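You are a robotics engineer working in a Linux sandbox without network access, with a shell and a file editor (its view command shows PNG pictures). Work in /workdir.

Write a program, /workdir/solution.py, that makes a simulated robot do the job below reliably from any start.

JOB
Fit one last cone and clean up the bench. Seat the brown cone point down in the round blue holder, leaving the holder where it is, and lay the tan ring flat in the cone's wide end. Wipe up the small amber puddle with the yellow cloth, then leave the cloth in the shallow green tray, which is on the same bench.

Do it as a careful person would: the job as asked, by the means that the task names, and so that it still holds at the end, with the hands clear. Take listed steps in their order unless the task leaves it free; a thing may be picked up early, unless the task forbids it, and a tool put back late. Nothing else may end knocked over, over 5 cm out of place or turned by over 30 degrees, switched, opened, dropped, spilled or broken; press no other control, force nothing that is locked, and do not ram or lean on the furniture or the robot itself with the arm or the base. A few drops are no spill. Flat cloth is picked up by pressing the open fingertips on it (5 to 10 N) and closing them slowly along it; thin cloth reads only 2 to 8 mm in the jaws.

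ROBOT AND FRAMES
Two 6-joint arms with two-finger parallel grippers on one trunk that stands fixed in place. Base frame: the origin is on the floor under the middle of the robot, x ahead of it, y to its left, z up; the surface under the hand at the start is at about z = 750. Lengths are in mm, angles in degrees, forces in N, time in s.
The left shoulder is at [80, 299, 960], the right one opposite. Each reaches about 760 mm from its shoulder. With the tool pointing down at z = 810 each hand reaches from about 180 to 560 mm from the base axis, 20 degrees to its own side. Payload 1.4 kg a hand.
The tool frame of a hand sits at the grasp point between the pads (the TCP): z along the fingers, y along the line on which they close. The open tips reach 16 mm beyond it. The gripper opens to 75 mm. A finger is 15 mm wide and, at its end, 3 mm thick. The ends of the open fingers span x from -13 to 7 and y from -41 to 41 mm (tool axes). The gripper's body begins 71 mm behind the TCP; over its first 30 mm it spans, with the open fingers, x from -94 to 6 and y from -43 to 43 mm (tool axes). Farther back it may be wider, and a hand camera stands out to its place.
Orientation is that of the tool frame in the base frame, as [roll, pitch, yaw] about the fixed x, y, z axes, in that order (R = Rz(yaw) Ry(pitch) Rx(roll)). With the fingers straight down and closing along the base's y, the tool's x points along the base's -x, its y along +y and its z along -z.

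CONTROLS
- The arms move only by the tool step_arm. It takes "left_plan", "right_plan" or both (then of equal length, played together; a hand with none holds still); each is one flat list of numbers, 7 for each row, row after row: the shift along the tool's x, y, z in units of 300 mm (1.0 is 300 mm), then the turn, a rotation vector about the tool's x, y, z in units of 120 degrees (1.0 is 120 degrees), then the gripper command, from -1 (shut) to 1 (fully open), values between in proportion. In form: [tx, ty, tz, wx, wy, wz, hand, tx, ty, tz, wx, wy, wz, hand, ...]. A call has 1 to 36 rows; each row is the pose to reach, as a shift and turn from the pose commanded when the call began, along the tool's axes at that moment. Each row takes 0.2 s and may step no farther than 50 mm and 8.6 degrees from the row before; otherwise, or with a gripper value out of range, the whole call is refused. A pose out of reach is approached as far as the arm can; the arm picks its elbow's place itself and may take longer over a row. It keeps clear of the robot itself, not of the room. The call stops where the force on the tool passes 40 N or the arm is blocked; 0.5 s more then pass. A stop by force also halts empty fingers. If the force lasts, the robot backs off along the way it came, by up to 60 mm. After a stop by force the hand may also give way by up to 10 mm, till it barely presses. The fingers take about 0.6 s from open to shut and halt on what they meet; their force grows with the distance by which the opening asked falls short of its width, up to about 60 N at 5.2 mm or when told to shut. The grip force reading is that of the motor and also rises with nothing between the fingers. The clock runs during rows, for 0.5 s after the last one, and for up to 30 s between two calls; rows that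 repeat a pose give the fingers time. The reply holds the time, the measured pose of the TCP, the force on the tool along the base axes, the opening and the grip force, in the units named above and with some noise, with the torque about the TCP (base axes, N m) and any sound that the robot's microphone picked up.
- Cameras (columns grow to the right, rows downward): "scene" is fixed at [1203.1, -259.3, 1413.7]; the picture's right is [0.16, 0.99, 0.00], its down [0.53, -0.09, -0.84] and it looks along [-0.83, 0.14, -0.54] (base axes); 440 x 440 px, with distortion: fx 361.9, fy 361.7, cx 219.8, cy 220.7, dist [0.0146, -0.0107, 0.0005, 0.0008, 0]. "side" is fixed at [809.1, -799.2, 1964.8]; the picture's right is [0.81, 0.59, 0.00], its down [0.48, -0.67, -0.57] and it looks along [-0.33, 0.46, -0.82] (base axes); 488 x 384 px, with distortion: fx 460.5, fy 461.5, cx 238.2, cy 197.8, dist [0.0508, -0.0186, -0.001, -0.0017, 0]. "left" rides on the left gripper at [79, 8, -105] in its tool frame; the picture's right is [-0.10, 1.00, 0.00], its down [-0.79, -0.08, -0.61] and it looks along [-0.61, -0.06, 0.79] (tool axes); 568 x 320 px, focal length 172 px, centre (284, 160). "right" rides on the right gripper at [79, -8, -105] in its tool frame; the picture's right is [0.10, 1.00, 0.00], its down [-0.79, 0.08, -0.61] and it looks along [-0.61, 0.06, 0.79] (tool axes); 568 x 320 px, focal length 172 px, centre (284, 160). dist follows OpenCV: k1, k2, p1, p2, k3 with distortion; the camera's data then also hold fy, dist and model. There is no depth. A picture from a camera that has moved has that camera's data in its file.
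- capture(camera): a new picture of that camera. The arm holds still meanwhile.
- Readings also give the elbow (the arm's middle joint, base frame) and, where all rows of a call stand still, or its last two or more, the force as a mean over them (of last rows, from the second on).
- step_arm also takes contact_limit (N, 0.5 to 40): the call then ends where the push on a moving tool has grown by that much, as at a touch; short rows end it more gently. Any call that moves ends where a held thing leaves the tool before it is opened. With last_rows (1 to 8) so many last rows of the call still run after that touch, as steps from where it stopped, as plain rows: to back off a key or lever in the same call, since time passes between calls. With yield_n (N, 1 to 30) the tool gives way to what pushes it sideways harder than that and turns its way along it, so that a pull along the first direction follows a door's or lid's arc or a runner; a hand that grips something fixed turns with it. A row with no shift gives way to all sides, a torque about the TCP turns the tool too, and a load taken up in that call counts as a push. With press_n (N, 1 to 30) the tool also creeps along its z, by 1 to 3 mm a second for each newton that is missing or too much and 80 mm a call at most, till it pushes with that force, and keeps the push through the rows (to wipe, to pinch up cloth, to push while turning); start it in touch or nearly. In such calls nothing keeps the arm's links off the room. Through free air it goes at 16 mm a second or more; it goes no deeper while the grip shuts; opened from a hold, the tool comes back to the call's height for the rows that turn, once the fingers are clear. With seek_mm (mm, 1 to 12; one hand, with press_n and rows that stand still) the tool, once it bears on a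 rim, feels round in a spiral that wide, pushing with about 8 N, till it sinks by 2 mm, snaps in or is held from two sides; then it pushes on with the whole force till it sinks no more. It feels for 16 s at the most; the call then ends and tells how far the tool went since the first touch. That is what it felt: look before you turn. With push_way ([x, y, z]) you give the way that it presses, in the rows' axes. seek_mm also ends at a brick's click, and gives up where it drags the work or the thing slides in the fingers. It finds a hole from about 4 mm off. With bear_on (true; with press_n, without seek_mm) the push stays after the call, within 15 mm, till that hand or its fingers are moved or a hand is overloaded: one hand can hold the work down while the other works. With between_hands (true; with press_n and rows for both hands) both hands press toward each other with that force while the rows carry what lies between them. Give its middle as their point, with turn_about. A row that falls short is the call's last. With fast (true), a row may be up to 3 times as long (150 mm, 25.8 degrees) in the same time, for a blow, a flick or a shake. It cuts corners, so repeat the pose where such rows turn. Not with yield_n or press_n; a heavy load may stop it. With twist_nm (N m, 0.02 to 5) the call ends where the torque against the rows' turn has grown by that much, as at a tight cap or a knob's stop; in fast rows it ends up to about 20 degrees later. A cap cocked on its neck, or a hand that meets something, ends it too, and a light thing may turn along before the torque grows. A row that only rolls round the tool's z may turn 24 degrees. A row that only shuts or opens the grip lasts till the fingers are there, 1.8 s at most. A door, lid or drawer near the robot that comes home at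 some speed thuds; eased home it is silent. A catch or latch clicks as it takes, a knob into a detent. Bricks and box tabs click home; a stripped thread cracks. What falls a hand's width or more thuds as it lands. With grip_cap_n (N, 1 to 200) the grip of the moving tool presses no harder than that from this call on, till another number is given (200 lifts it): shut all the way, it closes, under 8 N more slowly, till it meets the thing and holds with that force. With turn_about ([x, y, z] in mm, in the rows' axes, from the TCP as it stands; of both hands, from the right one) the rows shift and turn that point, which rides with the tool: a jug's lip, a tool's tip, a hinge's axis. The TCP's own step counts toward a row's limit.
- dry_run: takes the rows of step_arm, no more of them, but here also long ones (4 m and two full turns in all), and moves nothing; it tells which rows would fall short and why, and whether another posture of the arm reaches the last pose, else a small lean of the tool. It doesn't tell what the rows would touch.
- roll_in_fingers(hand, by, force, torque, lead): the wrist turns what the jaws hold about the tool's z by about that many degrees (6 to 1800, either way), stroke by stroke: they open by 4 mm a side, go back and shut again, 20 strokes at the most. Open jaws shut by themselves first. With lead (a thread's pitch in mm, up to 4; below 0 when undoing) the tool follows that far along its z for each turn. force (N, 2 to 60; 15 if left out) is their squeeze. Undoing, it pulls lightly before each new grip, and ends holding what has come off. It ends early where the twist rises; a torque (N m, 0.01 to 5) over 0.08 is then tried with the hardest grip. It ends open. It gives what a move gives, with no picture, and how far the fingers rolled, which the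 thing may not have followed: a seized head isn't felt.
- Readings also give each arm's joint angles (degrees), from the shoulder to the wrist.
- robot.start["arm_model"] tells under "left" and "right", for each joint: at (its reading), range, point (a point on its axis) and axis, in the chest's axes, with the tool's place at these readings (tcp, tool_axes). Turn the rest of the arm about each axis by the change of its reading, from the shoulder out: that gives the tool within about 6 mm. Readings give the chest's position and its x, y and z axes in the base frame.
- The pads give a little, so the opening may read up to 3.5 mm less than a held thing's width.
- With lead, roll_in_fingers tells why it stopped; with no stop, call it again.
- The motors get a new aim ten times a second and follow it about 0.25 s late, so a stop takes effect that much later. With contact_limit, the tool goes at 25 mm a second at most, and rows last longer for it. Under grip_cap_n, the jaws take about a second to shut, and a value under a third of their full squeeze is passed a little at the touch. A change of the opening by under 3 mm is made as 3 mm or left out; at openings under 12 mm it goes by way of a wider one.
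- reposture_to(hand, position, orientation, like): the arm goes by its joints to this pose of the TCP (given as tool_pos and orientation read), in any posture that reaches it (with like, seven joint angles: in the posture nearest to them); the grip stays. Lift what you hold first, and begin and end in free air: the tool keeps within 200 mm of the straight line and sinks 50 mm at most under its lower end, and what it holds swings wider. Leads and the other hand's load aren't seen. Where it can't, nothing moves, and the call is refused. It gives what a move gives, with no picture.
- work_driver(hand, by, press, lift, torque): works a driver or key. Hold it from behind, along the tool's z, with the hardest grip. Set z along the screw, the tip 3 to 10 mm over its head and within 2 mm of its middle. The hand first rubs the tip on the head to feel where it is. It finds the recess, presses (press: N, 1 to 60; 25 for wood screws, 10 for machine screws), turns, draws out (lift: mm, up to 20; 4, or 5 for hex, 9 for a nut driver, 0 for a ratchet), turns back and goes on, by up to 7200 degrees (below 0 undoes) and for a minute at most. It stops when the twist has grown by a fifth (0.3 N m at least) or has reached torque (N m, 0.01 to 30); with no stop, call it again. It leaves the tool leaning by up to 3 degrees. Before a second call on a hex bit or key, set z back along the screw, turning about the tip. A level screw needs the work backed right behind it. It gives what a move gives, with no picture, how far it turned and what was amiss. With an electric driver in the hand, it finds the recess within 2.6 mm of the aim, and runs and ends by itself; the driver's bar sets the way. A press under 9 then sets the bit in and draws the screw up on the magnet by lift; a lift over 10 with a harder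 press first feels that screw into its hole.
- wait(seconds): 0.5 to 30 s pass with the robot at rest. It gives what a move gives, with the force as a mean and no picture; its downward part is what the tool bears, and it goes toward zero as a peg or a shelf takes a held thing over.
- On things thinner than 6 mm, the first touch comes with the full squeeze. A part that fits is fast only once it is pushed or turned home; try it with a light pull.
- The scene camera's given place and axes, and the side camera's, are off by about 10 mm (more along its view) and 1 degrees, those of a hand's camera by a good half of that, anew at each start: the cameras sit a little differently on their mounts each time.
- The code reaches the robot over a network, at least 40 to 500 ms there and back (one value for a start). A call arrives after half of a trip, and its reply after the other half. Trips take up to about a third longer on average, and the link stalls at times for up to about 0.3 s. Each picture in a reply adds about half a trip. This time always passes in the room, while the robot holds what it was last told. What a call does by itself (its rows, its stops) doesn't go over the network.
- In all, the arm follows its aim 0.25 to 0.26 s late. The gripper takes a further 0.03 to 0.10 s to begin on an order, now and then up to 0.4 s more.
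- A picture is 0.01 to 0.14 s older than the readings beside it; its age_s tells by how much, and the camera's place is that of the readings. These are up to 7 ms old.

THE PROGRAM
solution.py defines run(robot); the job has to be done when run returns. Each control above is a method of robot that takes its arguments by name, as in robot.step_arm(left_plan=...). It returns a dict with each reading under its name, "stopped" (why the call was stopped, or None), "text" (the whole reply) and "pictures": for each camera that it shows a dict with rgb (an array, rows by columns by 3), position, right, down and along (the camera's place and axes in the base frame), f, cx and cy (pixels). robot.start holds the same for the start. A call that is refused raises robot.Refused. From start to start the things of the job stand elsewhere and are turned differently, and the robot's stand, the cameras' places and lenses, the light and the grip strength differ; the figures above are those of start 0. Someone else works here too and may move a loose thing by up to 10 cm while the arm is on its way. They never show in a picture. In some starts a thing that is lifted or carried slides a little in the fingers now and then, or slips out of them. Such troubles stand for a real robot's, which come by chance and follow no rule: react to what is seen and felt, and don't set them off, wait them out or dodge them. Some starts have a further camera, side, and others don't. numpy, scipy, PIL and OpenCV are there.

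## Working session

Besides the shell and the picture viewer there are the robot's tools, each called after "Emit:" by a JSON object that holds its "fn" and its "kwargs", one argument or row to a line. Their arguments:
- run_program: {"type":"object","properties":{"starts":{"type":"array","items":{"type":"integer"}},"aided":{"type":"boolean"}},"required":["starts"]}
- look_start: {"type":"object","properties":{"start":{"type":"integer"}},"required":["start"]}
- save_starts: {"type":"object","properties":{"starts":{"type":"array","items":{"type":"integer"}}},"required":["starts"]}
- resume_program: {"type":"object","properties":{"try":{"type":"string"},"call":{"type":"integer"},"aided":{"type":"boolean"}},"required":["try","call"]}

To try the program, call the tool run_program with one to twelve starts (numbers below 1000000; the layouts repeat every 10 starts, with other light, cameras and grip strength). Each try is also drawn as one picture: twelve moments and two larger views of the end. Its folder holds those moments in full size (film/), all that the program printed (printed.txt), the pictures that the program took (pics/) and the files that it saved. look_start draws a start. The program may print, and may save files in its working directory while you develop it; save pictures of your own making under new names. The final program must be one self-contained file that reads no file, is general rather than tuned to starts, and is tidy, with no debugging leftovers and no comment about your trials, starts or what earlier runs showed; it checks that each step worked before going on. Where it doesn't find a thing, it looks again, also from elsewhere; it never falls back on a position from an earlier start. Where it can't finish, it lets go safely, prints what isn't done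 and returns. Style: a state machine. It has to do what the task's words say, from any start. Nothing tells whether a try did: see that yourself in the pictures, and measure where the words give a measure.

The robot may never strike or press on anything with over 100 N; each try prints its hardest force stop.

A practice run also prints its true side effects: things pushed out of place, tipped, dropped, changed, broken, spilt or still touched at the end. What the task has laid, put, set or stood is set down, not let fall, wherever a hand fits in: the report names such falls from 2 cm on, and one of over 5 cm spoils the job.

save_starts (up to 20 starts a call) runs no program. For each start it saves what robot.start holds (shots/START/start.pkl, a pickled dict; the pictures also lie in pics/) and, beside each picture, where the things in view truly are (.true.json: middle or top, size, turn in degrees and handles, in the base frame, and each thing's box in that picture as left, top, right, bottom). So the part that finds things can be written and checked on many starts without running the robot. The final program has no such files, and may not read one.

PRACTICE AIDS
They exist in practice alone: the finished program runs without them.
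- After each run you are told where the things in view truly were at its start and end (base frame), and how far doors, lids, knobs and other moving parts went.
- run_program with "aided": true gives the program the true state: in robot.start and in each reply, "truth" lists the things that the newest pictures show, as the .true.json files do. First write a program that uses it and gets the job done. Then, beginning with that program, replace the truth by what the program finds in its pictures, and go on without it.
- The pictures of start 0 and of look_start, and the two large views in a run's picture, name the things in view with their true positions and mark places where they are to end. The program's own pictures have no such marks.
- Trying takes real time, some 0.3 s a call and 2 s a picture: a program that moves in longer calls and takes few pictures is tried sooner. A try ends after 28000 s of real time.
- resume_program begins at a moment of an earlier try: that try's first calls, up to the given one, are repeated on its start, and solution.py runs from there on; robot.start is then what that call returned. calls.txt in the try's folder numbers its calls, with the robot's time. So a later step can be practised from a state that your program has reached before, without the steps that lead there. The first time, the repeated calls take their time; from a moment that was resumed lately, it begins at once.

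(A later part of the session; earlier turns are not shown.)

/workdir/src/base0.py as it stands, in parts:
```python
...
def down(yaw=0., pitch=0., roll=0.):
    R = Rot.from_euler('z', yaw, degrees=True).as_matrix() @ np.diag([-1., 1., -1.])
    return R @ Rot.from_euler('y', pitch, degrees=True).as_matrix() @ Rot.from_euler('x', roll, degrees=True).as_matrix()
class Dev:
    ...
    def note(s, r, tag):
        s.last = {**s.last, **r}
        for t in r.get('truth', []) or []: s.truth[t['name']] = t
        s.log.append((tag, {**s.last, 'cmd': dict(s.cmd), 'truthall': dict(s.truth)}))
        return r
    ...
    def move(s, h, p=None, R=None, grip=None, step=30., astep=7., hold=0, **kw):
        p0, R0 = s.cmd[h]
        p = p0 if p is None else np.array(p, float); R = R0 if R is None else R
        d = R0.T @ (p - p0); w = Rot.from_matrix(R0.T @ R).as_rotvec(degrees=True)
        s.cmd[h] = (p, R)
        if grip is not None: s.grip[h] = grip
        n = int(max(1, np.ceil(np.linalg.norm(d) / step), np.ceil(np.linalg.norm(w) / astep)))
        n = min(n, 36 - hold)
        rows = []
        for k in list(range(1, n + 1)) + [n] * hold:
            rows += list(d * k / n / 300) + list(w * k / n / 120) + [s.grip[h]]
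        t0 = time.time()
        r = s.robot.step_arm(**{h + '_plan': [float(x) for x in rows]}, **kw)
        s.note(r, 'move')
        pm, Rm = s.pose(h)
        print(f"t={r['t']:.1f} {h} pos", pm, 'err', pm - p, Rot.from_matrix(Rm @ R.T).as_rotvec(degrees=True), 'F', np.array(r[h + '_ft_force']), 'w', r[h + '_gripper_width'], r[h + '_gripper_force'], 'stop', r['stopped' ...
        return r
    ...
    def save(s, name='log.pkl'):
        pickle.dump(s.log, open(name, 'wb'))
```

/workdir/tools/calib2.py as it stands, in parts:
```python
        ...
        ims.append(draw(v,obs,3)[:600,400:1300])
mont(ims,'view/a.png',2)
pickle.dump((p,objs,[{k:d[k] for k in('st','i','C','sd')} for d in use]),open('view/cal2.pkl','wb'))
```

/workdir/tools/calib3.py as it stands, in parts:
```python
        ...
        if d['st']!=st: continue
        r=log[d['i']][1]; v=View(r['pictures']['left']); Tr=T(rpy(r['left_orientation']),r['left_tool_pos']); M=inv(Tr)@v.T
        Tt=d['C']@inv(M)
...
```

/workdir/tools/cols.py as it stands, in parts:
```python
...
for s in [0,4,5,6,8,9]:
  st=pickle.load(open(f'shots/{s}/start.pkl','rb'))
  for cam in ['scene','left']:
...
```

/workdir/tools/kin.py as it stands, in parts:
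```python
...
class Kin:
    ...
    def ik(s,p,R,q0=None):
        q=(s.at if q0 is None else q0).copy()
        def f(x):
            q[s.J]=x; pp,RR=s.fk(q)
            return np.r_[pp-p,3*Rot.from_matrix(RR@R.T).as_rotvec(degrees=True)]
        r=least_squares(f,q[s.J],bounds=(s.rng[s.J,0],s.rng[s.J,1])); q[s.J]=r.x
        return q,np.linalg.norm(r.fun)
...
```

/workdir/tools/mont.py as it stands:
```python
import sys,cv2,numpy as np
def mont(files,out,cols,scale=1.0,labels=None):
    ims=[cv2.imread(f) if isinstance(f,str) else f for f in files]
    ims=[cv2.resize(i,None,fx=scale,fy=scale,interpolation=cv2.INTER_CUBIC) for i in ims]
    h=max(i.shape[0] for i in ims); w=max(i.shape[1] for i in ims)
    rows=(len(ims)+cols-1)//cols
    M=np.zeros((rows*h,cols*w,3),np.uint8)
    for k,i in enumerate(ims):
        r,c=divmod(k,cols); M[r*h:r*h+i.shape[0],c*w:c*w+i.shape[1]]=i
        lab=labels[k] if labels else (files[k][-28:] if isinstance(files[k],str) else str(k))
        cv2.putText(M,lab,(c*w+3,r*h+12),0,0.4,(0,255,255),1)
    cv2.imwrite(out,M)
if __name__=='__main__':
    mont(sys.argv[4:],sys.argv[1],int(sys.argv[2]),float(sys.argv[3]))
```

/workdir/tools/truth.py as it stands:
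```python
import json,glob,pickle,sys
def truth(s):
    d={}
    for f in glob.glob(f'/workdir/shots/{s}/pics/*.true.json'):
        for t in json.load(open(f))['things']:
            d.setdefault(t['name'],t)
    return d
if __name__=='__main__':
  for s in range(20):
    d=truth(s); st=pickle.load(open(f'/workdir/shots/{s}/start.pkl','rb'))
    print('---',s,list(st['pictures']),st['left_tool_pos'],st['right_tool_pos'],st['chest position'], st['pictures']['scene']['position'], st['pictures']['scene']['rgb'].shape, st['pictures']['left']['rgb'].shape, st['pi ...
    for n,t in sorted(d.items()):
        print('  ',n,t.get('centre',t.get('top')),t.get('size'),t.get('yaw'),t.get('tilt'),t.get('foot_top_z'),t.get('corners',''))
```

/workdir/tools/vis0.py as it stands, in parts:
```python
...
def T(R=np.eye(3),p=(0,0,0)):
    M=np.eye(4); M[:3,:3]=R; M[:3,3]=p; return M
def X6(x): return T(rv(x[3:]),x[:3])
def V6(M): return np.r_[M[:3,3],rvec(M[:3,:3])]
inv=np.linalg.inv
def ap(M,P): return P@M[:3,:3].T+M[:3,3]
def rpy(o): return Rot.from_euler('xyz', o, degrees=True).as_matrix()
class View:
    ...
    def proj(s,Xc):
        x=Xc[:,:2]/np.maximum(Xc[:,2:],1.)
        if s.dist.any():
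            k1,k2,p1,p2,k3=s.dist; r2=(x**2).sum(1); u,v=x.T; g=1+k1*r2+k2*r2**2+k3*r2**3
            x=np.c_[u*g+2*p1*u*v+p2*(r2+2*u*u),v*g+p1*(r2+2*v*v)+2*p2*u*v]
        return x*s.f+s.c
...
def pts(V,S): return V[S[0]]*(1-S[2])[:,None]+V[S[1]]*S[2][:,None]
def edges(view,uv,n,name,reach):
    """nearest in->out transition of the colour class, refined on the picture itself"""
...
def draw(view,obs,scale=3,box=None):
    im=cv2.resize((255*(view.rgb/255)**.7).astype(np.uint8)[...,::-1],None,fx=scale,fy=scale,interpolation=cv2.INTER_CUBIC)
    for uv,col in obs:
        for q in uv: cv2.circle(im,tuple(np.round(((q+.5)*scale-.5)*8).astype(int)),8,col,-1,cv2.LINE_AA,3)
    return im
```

Emit:
{"fn": "save_starts", "kwargs": {
  "starts": [20,21,22,23,24,25,26,27,28,29,30,31,32,33,34,35,36,37,38,39]
}}

```text
shots/20: start.pkl, pics/000_scene.true.json, pics/000_right.true.json, pics/000_left.true.json, pics/000_side.true.json
shots/21: start.pkl, pics/000_scene.true.json, pics/000_right.true.json, pics/000_left.true.json, pics/000_side.true.json
shots/22: start.pkl, pics/000_scene.true.json, pics/000_right.true.json, pics/000_left.true.json, pics/000_side.true.json
shots/23: start.pkl, pics/000_scene.true.json, pics/000_right.true.json, pics/000_left.true.json, pics/000_side.true.json
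shots/24: start.pkl, pics/000_scene.true.json, pics/000_right.true.json, pics/000_left.true.json, pics/000_side.true.json
shots/25: start.pkl, pics/000_scene.true.json, pics/000_right.true.json, pics/000_left.true.json, pics/000_side.true.json
shots/26: start.pkl, pics/000_scene.true.json, pics/000_right.true.json, pics/000_left.true.json, pics/000_side.true.json
shots/27: start.pkl, pics/000_scene.true.json, pics/000_right.true.json, pics/000_left.true.json, pics/000_side.true.json
shots/28: start.pkl, pics/000_scene.true.json, pics/000_right.true.json, pics/000_left.true.json, pics/000_side.true.json
shots/29: start.pkl, pics/000_scene.true.json, pics/000_right.true.json, pics/000_left.true.json, pics/000_side.true.json
shots/30: start.pkl, pics/000_scene.true.json, pics/000_right.true.json, pics/000_left.true.json, pics/000_side.true.json
shots/31: start.pkl, pics/000_scene.true.json, pics/000_right.true.json, pics/000_left.true.json, pics/000_side.true.json
shots/32: start.pkl, pics/000_scene.true.json, pics/000_right.true.json, pics/000_left.true.json, pics/000_side.true.json
shots/33: start.pkl, pics/000_scene.true.json, pics/000_right.true.json, pics/000_left.true.json, pics/000_side.true.json
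shots/34: start.pkl, pics/000_scene.true.json, pics/000_right.true.json, pics/000_left.true.json, pics/000_side.true.json
shots/35: start.pkl, pics/000_scene.true.json, pics/000_right.true.json, pics/000_left.true.json, pics/000_side.true.json
shots/36: start.pkl, pics/000_scene.true.json, pics/000_right.true.json, pics/000_left.true.json, pics/000_side.true.json
shots/37: start.pkl, pics/000_scene.true.json, pics/000_right.true.json, pics/000_left.true.json, pics/000_side.true.json
shots/38: start.pkl, pics/000_scene.true.json, pics/000_right.true.json, pics/000_left.true.json, pics/000_side.true.json
shots/39: start.pkl, pics/000_scene.true.json, pics/000_right.true.json, pics/000_left.true.json, pics/000_side.true.json
```

Emit:
{"fn": "save_starts", "kwargs": {
  "starts": [40,41,42,43,44,45,46,47,48,49,50,51,52,53,54,55,56,57,58,59]
}}

```text
shots/40: start.pkl, pics/000_scene.true.json, pics/000_right.true.json, pics/000_left.true.json, pics/000_side.true.json
shots/41: start.pkl, pics/000_scene.true.json, pics/000_right.true.json, pics/000_left.true.json, pics/000_side.true.json
shots/42: start.pkl, pics/000_scene.true.json, pics/000_right.true.json, pics/000_left.true.json, pics/000_side.true.json
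shots/43: start.pkl, pics/000_scene.true.json, pics/000_right.true.json, pics/000_left.true.json, pics/000_side.true.json
shots/44: start.pkl, pics/000_scene.true.json, pics/000_right.true.json, pics/000_left.true.json, pics/000_side.true.json
shots/45: start.pkl, pics/000_scene.true.json, pics/000_right.true.json, pics/000_left.true.json, pics/000_side.true.json
shots/46: start.pkl, pics/000_scene.true.json, pics/000_right.true.json, pics/000_left.true.json, pics/000_side.true.json
shots/47: start.pkl, pics/000_scene.true.json, pics/000_right.true.json, pics/000_left.true.json, pics/000_side.true.json
shots/48: start.pkl, pics/000_scene.true.json, pics/000_right.true.json, pics/000_left.true.json, pics/000_side.true.json
shots/49: start.pkl, pics/000_scene.true.json, pics/000_right.true.json, pics/000_left.true.json, pics/000_side.true.json
shots/50: start.pkl, pics/000_scene.true.json, pics/000_right.true.json, pics/000_left.true.json, pics/000_side.true.json
shots/51: start.pkl, pics/000_scene.true.json, pics/000_right.true.json, pics/000_left.true.json, pics/000_side.true.json
shots/52: start.pkl, pics/000_scene.true.json, pics/000_right.true.json, pics/000_left.true.json, pics/000_side.true.json
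shots/53: start.pkl, pics/000_scene.true.json, pics/000_right.true.json, pics/000_left.true.json, pics/000_side.true.json
shots/54: start.pkl, pics/000_scene.true.json, pics/000_right.true.json, pics/000_left.true.json, pics/000_side.true.json
shots/55: start.pkl, pics/000_scene.true.json, pics/000_right.true.json, pics/000_left.true.json, pics/000_side.true.json
shots/56: start.pkl, pics/000_scene.true.json, pics/000_right.true.json, pics/000_left.true.json, pics/000_side.true.json
shots/57: start.pkl, pics/000_scene.true.json, pics/000_right.true.json, pics/000_left.true.json, pics/000_side.true.json
shots/58: start.pkl, pics/000_scene.true.json, pics/000_right.true.json, pics/000_left.true.json, pics/000_side.true.json
shots/59: start.pkl, pics/000_scene.true.json, pics/000_right.true.json, pics/000_left.true.json, pics/000_side.true.json
```

```bash
cd /workdir
cat > tools/fing.py <<'E'
import sys; sys.path.insert(0,'tools')
from vis0 import *
from mont import mont
D=[]
for s in range(60):
    st=pickle.load(open(f'shots/{s}/start.pkl','rb'))
    for h in('left','right'):
        v=View(st['pictures'][h]); M=inv(T(rpy(st[h+'_orientation']),st[h+'_tool_pos']))@v.T
        D.append(dict(v=v,M=M,w=st[h+'_gripper_width'],x=np.zeros(6),h=h))
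for h in('left','right'):
    A=np.array([V6(d['M']) for d in D if d['h']==h]); print(h,A.mean(0),A.std(0))
ZO=np.array([15,12,6,0,-8,-16,-30.]); ZI=np.array([15,12,6,0,-10,-20,-35.])
tp=np.r_[[2,3,4.5,6.5,10,14,21.],[-3,-8,-14,-19,-26,-33,-44.],[3.,0.]]
def line(tp):
    o=np.c_[np.full(7,5.),tp[:7],ZO]; o[0,0]=tp[14]; i=np.c_[tp[7:14],np.zeros(7),ZI]
    return np.r_[o[::-1],i]
def model(tp,w):
    L=line(tp); V=np.r_[L+[0,w/2,0],(L+[0,w/2,0])*[1,-1,1]]; n=len(L)
    I=np.r_[np.arange(n-1),n+np.arange(n-1)]; return V,I
def meas(d,tp,reach):
    v=d['v']; V,I=model(tp,d['w']); Mi=inv(d['M']@X6(d['x'])); uv=v.proj(ap(Mi,V)); II=[];TT=[];NN=[]
    for i in I:
        dd=uv[i+1]-uv[i]; ln=np.linalg.norm(dd); k=max(1,int(ln/1.5)); n=np.array([-dd[1],dd[0]])/ln*(1 if i<len(V)//2 else -1)
        II+=[i]*k; TT+=list((np.arange(k)+.5)/k); NN+=[n]*k
    s=(np.array(II),np.array(II)+1,np.array(TT),np.array(NN)); e,ok=edges(v,v.proj(ap(Mi,pts(V,s))),s[3],'finger',reach)
    return tuple(x[ok] for x in s),e[ok]
def res(d,tp,x):
    s,e=d['m']; return ((d['v'].proj(ap(inv(d['M']@X6(x)),pts(model(tp,d['w'])[0],s)))-e)*s[3]).sum(1)
for it,reach in enumerate((12,10,8,6,4,3,3,2,2,2)):
    nG=len(tp); H=np.zeros((nG+6*len(D),)*2); g=np.zeros(len(H)); R=[]
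    for n,d in enumerate(D):
        d['m']=meas(d,tp,reach); r=res(d,tp,d['x']); R.append(r)
        J=np.array([(res(d,tp+e*.01,d['x'])-r)/.01 for e in np.eye(nG)]+[(res(d,tp,d['x']+e*.01)-r)/.01 for e in np.eye(6)]).T
        idx=np.r_[np.arange(nG),nG+6*n+np.arange(6)]; w=1/(1+(r/(.15*reach))**2)/.3**2/8
        H[np.ix_(idx,idx)]+=J.T@(J*w[:,None]); g[idx]+=J.T@(w*r); pw=1/np.array([3.5,3.5,4.5,.5,.5,.5])**2; ii=idx[nG:]; H[ii,ii]+=pw; g[ii]+=pw*d['x']
    H[np.arange(nG),np.arange(nG)]+=.3
    x=-np.linalg.solve(H,g); tp=tp+x[:nG]
    for n,d in enumerate(D): d['x']=d['x']+x[nG+6*n:][:6]
    R=np.concatenate(R)
print(np.median(np.abs(R)),len(R)/len(D)); print(repr(np.round(line(tp),1)))
A=np.array([d['x'] for d in D]); print(A.mean(0),A.std(0),np.abs(A).max(0)); print(A[0:20:2])
ims=[]
for d in D[:16:2]:
    s,e=d['m']; ims.append(draw(d['v'],[(d['v'].proj(ap(inv(d['M']@X6(d['x'])),pts(model(tp,d['w'])[0],s))),(0,0,255))],3)[360:680,540:1200])
mont(ims[:4],'view/a.png',2)
E
python3 tools/fing.py
```

```text
left [  79.16    7.76 -105.74  -28.45  -31.35   91.76] [0.58 0.51 0.21 0.06 0.06 0.06]
right [  79.18   -7.76 -104.76  -30.57  -27.71   81.1 ] [0.42 0.47 0.2  0.05 0.06 0.06]
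0.09556558869821102 155.99166666666667
array([[  5. ,  12.9, -30. ],
       [  5. ,   6.9, -16. ],
       [  5. ,   5. ,  -8. ],
       [  5. ,   3.7,   0. ],
       [  5. ,   2.6,   6. ],
       [  5. ,   1.4,  12. ],
       [  2.6,   0.2,  15. ],
       [ -6.6,   0. ,  15. ],
       [ -9.7,   0. ,  12. ],
       [-15. ,   0. ,   6. ],
       [-20.3,   0. ,   0. ],
       [-26.6,   0. , -10. ],
       [-33.1,   0. , -20. ],
       [-43. ,   0. , -35. ]])
[-0.07  1.83  1.77 -0.03 -0.04  0.01] [3.02 2.86 5.1  0.19 0.21 0.36] [ 7.44  9.51 15.22  0.51  0.54  0.86]
[[ 0.51  0.48  3.21 -0.15 -0.1  -0.31]
 [-0.24  3.24  0.03 -0.33 -0.25  0.06]
 [ 6.43  1.96  7.3  -0.23  0.53  0.66]
 [-0.81  1.68  3.04 -0.27  0.07  0.45]
 [ 3.43 -1.39  8.53 -0.19  0.08  0.4 ]
 [-0.87 -3.74 10.28  0.13 -0.19  0.21]
 [-3.99 -1.    1.9   0.06 -0.04  0.63]
 [ 2.08  0.74  0.81  0.11 -0.21 -0.49]
 [ 0.57  5.03 12.08  0.11  0.11  0.23]
 [ 3.13  2.57  0.92  0.08  0.5   0.71]]
```

View /workdir/view/a.png

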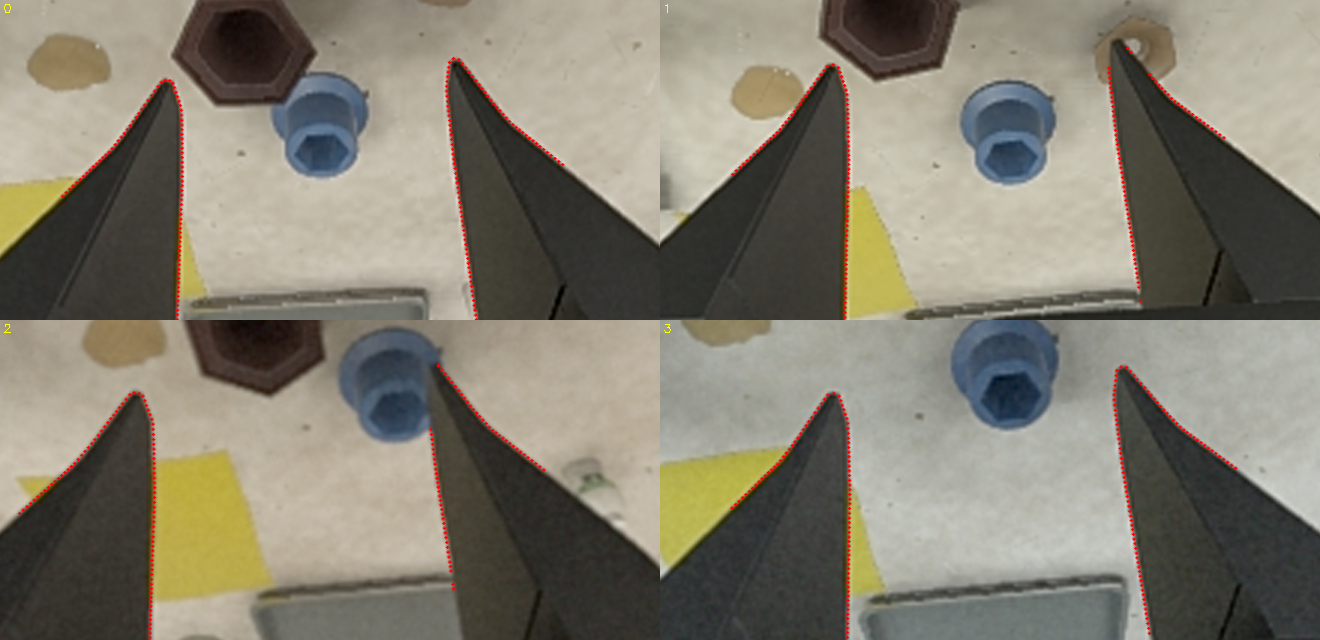

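```bash
cd /workdir; python3 - <<'E'
s=open('tools/fing.py').read()
s=s.replace("for h in('left','right'):\n    A=","""for s in range(10):
    log=pickle.load(open(f'runs/003_start{s}/log.pkl','rb'))
    for i,(tag,r) in enumerate(log):
        if tag=='cap' and i in (3,5,7,39,41):
            h=list(r['pictures'])[0]; b=D[2*s+(h=='right')]
            D.append(dict(v=View(r['pictures'][h]),M=b['M'],w=r[h+'_gripper_width'],h=h,b=2*s+(h=='right'),x=np.zeros(6)))
for h in('left','right'):
    A=""")
s=s.replace("[3.,0.]]","[3.,0.,0,0,0]]").replace("i=np.c_[tp[7:14],np.zeros(7),ZI]\n    return np.r_[o[::-1],i]","i=np.c_[tp[7:14],tp[15]+tp[18]*(15-ZI)/50,ZI]\n    return np.r_[o[::-1],i]+[tp[16],0,tp[17]]")
s=s.replace("    for i in I:\n","    for i in I:\n        if d['w']<10 and i%14>5: continue\n")
s=s.replace("H=np.zeros((nG+6*len(D),)*2)","H=np.zeros((nG+6*120,)*2)").replace("nG+6*n+np.arange(6)]","nG+6*d.get('b',n)+np.arange(6)]").replace("pw=1/np.array","pw=(n<120)/np.array").replace("x[nG+6*n:][:6]","x[nG+6*d.get('b',n):][:6]").replace("+=.3\n","+=.05\n").replace("(12,10,8,6,4,3,3,2,2,2)","(12,10,8,6,4,3,3,2,2,2,2,2,2)")
s=s.replace("A=np.array([d['x'] for d in D]);","A=np.array([d['x'] for d in D[:120]]);")
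open('tools/fing.py','w').write(s)
E
python3 tools/fing.py
```

```text
left [  79.09    7.73 -105.75  -28.44  -31.35   91.76] [0.65 0.46 0.2  0.07 0.06 0.06]
right [  79.14   -7.72 -104.76  -30.57  -27.71   81.09] [0.4  0.5  0.19 0.05 0.06 0.06]
0.09594731810434744 146.30588235294118
array([[  7.7,  12.9, -30.5],
       [  7.7,   6.9, -16.5],
       [  7.7,   5. ,  -8.5],
       [  7.7,   3.7,  -0.5],
       [  7.7,   2.6,   5.5],
       [  7.7,   1.5,  11.5],
       [  5.8,   0.2,  14.5],
       [ -3.5,  -0.2,  14.5],
       [ -7. ,  -0.1,  11.5],
       [-13.3,   0.1,   5.5],
       [-19.1,   0.3,  -0.5],
       [-26.6,   0.6, -10.5],
       [-34.4,   0.8, -20.5],
       [-46.1,   1.3, -35.5]])
[-0.17  0.02  0.02  0.06  0.    0.03] [2.98 2.86 5.15 0.19 0.28 0.32] [ 7.17  9.4  13.89  0.43  0.91  0.73]
[[-0.82 -1.32  1.47 -0.07  0.31 -0.53]
 [-0.22  1.48 -1.71 -0.25 -0.32  0.1 ]
 [ 5.35  0.21  5.62 -0.12  0.89  0.6 ]
 [-1.73 -0.15  1.42 -0.18  0.34  0.35]
 [ 3.57 -3.22  6.88 -0.15 -0.02  0.48]
 [-1.16 -5.31  8.62  0.32 -0.15  0.18]
 [-4.45 -2.82  0.19  0.12  0.05  0.62]
 [ 1.32 -0.74 -0.87  0.36 -0.01 -0.62]
 [-0.54  3.42 10.48  0.32  0.47  0.09]
 [ 1.95  1.05 -1.04  0.23  0.91  0.66]]
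```

```bash
cd /workdir
cat > tools/cols2.py <<'E'
import sys; sys.path.insert(0,'tools')
from vis0 import *
from truth import truth
acc={}
for s in range(60):
    st=pickle.load(open(f'shots/{s}/start.pkl','rb')); th=truth(s); h=np.array(th['cone holder']['centre'])
    for cam in('scene','left','right','side'):
        if cam not in st['pictures']: print('no side',s); continue
        v=View(st['pictures'][cam]); l,a,b=v.l,v.a,v.b
        M={'puddle':(b>.2)&(a<.45*b)&(b<.7)&(a>.02),'ring':(b>.1)&(a>.45*b)&(a>.07)&(a<1.3*b),'cone':(a>.14)&(b<.6*a),'holder':v.m['holder'],'cloth':b>.7,'tray':a<-.3}
        P={'puddle':h+[-70,-180,-26],'ring':th['tan ring']['centre'],'cone':np.array(th['brown cone']['centre'])+[0,0,30],'holder':h,'cloth':th['yellow wiping cloth']['centre'],'tray':th['green packing tray']['centre']}
        for k in M:
            uv=v.proj(ap(inv(v.T),np.array([P[k]],float)))[0]
            n,lab,stt,cen=cv2.connectedComponentsWithStats(cv2.erode(M[k].astype(np.uint8),np.ones((3,3))))
            c=[i for i in range(1,n) if stt[i,4]>15 and np.linalg.norm(cen[i]-uv)<(25 if k not in('cloth','tray') else 60)]
            if not c: continue
            i=max(c,key=lambda i:stt[i,4]); m=lab==i
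            acc.setdefault(k,[]).append([np.percentile(x[m],q) for x in(l,a,b) for q in(10,50,90)])
            if k=='puddle' and cam=='scene':
                m=cv2.dilate(m.astype(np.uint8),np.ones((3,3)))>0; yy,xx=np.nonzero(m); d=np.c_[(np.c_[xx,yy]-v.c)/v.f,np.ones(len(xx))]@v.T[:3,:3].T; X=v.T[:3,3]+d*((750-v.T[2,3])/d[:,2:])
                acc.setdefault('pud',[]).append(np.r_[X.mean(0)[:2]-h[:2],np.ptp(X[:,:2],axis=0)])
for k,A in acc.items():
    A=np.array(A); print(k,len(A)); print(np.percentile(A,[1,50,99],axis=0))
E
python3 tools/cols2.py
```

```text
puddle 237
[[-0.77 -0.73 -0.63  0.1   0.11  0.12  0.28  0.31  0.33]
 [-0.55 -0.51 -0.45  0.12  0.13  0.14  0.31  0.34  0.36]
 [-0.24 -0.19 -0.13  0.14  0.15  0.16  0.35  0.38  0.41]]
pud 60
[[ -94.08 -216.04   34.5    34.76]
 [ -59.27 -187.47   42.91   57.22]
 [ -25.54 -152.95   47.72   60.72]]
ring 226
[[-1.21 -1.04 -0.92  0.12  0.14  0.16  0.13  0.17  0.21]
 [-0.97 -0.79 -0.66  0.13  0.16  0.18  0.16  0.2   0.25]
 [-0.7  -0.56 -0.4   0.14  0.17  0.2   0.18  0.23  0.27]]
cone 232
[[-2.74 -2.09 -1.67  0.18  0.24  0.28 -0.05 -0.01  0.02]
 [-2.26 -1.65 -1.35  0.21  0.26  0.31 -0.02  0.02  0.09]
 [-1.79 -1.42 -1.06  0.23  0.29  0.35  0.02  0.07  0.15]]
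holder 238
[[-1.81 -1.11 -0.93 -0.49 -0.33 -0.26 -0.49 -0.39 -0.33]
 [-1.24 -0.93 -0.62 -0.42 -0.29 -0.21 -0.45 -0.34 -0.29]
 [-0.91 -0.67 -0.31 -0.28 -0.25 -0.17 -0.37 -0.31 -0.24]]
cloth 240
[[-0.67 -0.64 -0.61  0.03  0.04  0.04  0.78  0.83  0.86]
 [-0.42 -0.36 -0.32  0.05  0.05  0.06  0.97  1.09  1.19]
 [-0.15 -0.13 -0.1   0.06  0.07  0.07  1.66  1.73  1.78]]
tray 240
[[-1.41 -0.95 -0.73 -0.79 -0.68 -0.59  0.12  0.16  0.29]
 [-1.18 -0.71 -0.62 -0.73 -0.62 -0.47  0.24  0.27  0.34]
 [-0.86 -0.51 -0.39 -0.68 -0.4  -0.33  0.27  0.3   0.37]]
```

```bash
cd /workdir
cat > src/exp3.py <<'E'
def run(robot):
    import io, contextlib
    with contextlib.redirect_stdout(io.StringIO()):
        D = Dev(robot)
        def still(n):
            for k in range(n): D.note(robot.wait(seconds=1.0), 'wait')
        D.move('left', [380, 300, 980], down()); still(4)
        D.move('left', [380, 300, 920], down()); still(6)
        for z in (915, 910, 905, 900): D.move('left', [380, 300, z], down())
        for z in (902, 904, 906, 908, 910, 912): D.move('left', [380, 300, z], down())
        for x in (382, 384, 386, 388, 386, 384, 382, 380): D.move('left', [x, 300, 912], down())
        still(3)
        D.save()
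E
cat src/base0.py src/exp3.py > solution.py
```

```text
(no output)
```

Emit:
{"fn": "run_program", "kwargs": {
  "starts": [1]
}}

```text
start 1: the program ran to its end; ended at 37 s after 33 calls; force stops 0; side effects: none; picture: runs/006_start1/film.png
truly, at the start (base frame, mm): brown cone middle [351.0, 191.0, 799.0], turned 154.0 degrees; blue cone holder top [500.0, 240.0, 755.0], turned -90.0 degrees; tan ring middle [448.0, 342.0, 758.0], turned -174.0 degrees; yellow wiping cloth middle [658.0, 0.0, 751.0], its own corners [[553.0, 98.0, 751.0], [557.0, -99.0, 751.0], [756.0, -95.0, 751.0], [751.0, 102.0, 752.0]], 100% lying open; green packing tray middle [413.0, -237.0, 775.0], turned 0.0 degrees; cone holder middle [500.0, 240.0, 776.0], turned -90.0 degrees; glue bottle middle [620.0, 400.0, 804.0], turned -80.0 degrees
truly, at the end (base frame, mm): brown cone middle [351.0, 191.0, 799.0], turned 154.0 degrees; blue cone holder top [500.0, 240.0, 755.0], turned -90.0 degrees; tan ring middle [448.0, 342.0, 758.0], turned -174.0 degrees; yellow wiping cloth middle [658.0, 0.0, 751.0], its own corners [[553.0, 98.0, 751.0], [557.0, -99.0, 751.0], [756.0, -95.0, 751.0], [751.0, 102.0, 752.0]], 100% lying open; green packing tray middle [413.0, -237.0, 775.0], turned 0.0 degrees; cone holder middle [500.0, 240.0, 776.0], turned -90.0 degrees; glue bottle middle [620.0, 400.0, 804.0], turned -80.0 degrees; glue bottle cap middle [760.0, 405.0, 845.0], turned -100.0 degrees
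```

```bash
cd /workdir; python3 - <<'E'
import sys,glob; sys.path.insert(0,'tools')
from vis0 import *
from kin import Kin
log=pickle.load(open(sorted(glob.glob('runs/*_start1/log.pkl'))[-1],'rb')); K=Kin(log[0][1],'left')
for tag,r in log:
    p,R=r['cmd']['left']; qc=K.ik(p,R)[0]; qm=K.ik(np.array(r['left_tool_pos']),rpy(r['left_orientation']))[0]
    print(tag,round(r['t'],1),p,np.array(r['left_tool_pos'])-p,(qm-qc)[K.J],r['left_ft_force'])
E
```

```text
Traceback (most recent call last):
  File "<stdin>", line 6, in <module>
KeyError: 'left'
```

```bash
cd /workdir; python3 - <<'E'
import sys,glob; sys.path.insert(0,'tools')
from vis0 import *
from kin import Kin
log=pickle.load(open(sorted(glob.glob('runs/*_start1/log.pkl'))[-1],'rb')); K=Kin(log[0][1],'left')
for tag,r in log[1:]:
    p,R=r['cmd']['left']; qc=K.ik(p,R)[0]; qm=K.ik(np.array(r['left_tool_pos']),rpy(r['left_orientation']))[0]
    print(tag[0],round(r['t'],1),p[[0,2]],np.array(r['left_tool_pos'])-p,(qm-qc)[K.J][:4],r['left_ft_force'][::2])
E
```

```text
m 1.4 [380. 980.] [-0.7 -0.5  0.1] [ 0.08 -0.85  1.01 -0.86] [-8.8, -3.9]
w 3.0 [380. 980.] [-0.2 -0.2  0.6] [ 0.03 -0.43  0.38 -0.35] [-2.6, -0.9]
w 4.6 [380. 980.] [-0.2 -0.2  0.7] [ 0.03 -0.43  0.36 -0.33] [-3.2, -1.1]
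w 6.1 [380. 980.] [-0.1 -0.1  0.7] [ 0.02 -0.41  0.33 -0.32] [-3.6, -0.8]
w 7.7 [380. 980.] [-0.1 -0.1  0.7] [ 0.02 -0.41  0.33 -0.32] [-3.3, -1.6]
m 8.7 [380. 920.] [2.2 0.1 3.5] [-0.02 -0.41 -0.38 -0.01] [-0.1, 2.8]
w 10.3 [380. 920.] [2.  0.  3.5] [-0.   -0.45 -0.32 -0.03] [0.0, 1.7]
w 11.9 [380. 920.] [1.9 0.  3.4] [-0.   -0.38 -0.38  0.06] [-0.1, 1.9]
w 13.5 [380. 920.] [1.9 0.  3.3] [-0.   -0.37 -0.36  0.04] [0.3, 1.0]
w 15.1 [380. 920.] [1.8 0.  3.3] [-0.   -0.4  -0.33  0.03] [-0.1, 2.1]
w 16.7 [380. 920.] [1.7 0.1 3.2] [-0.02 -0.41 -0.29 -0.  ] [0.4, 0.7]
w 18.2 [380. 920.] [1.7 0.1 3.1] [-0.02 -0.41 -0.27 -0.02] [-0.3, 1.2]
m 19.0 [380. 915.] [1.5 0.3 3.2] [-0.06 -0.38 -0.32  0.1 ] [0.5, 2.5]
m 19.8 [380. 910.] [0.1 0.2 2.4] [-0.04 -0.47  0.02  0.05] [-4.4, 0.5]
m 20.6 [380. 905.] [ 0.9 -0.8  3.1] [ 0.14 -0.52 -0.09  0.02] [3.5, 2.0]
m 21.4 [380. 900.] [ 0.7 -0.4  3.7] [ 0.06 -0.52 -0.23  0.25] [-2.6, 1.0]
m 22.2 [380. 902.] [ 0.2 -0.2  1.7] [ 0.03 -0.42  0.12 -0.1 ] [-4.3, -0.9]
m 23.0 [380. 904.] [-0.2 -0.3  0.5] [ 0.05 -0.26  0.21 -0.15] [-6.6, -1.4]
m 23.8 [380. 906.] [ 0.2 -0.5 -0.3] [ 0.08 -0.13  0.21 -0.29] [-3.8, -1.3]
m 24.6 [380. 908.] [-0.3 -0.6 -1. ] [ 0.11 -0.11  0.37 -0.36] [-3.8, -0.9]
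m 25.3 [380. 910.] [-0.1 -0.2 -1.5] [ 0.03 -0.04  0.39 -0.45] [-2.8, 0.0]
m 26.1 [380. 912.] [-1.1 -0.4 -2.2] [ 0.06  0.06  0.47 -0.33] [-2.1, -0.4]
m 26.9 [382. 912.] [-0.2  0.   0. ] [-0.   -0.32  0.4  -0.38] [-3.4, -0.4]
m 27.7 [384. 912.] [ 0.1 -0.5  0.8] [ 0.08 -0.3   0.18 -0.18] [-5.4, -1.6]
m 28.5 [386. 912.] [ 0.6 -0.2  0.8] [ 0.03 -0.28  0.14 -0.26] [-5.2, -1.3]
m 29.3 [388. 912.] [ 0.4 -0.4  0.7] [ 0.06 -0.32  0.23 -0.3 ] [-5.7, -1.5]
m 30.1 [386. 912.] [2.3 0.  1. ] [ 0.    0.08 -0.41 -0.07] [1.6, -0.3]
m 30.8 [384. 912.] [ 2.3  0.  -0.5] [ 0.    0.52 -0.62  0.1 ] [3.7, 0.6]
m 31.6 [382. 912.] [ 2.3 -0.2 -1.7] [ 0.03  0.95 -0.87  0.32] [4.5, 0.9]
m 32.4 [380. 912.] [ 1.6 -0.1 -2.5] [ 0.02  1.02 -0.75  0.32] [4.5, 0.5]
w 34.0 [380. 912.] [ 1.1  0.2 -2.1] [-0.04  0.8  -0.55  0.24] [4.4, 0.6]
w 35.6 [380. 912.] [ 1.   0.2 -2.1] [-0.04  0.78 -0.52  0.23] [4.6, 0.8]
w 37.2 [380. 912.] [ 1.   0.2 -2.1] [-0.04  0.78 -0.52  0.23] [3.0, 0.3]
```

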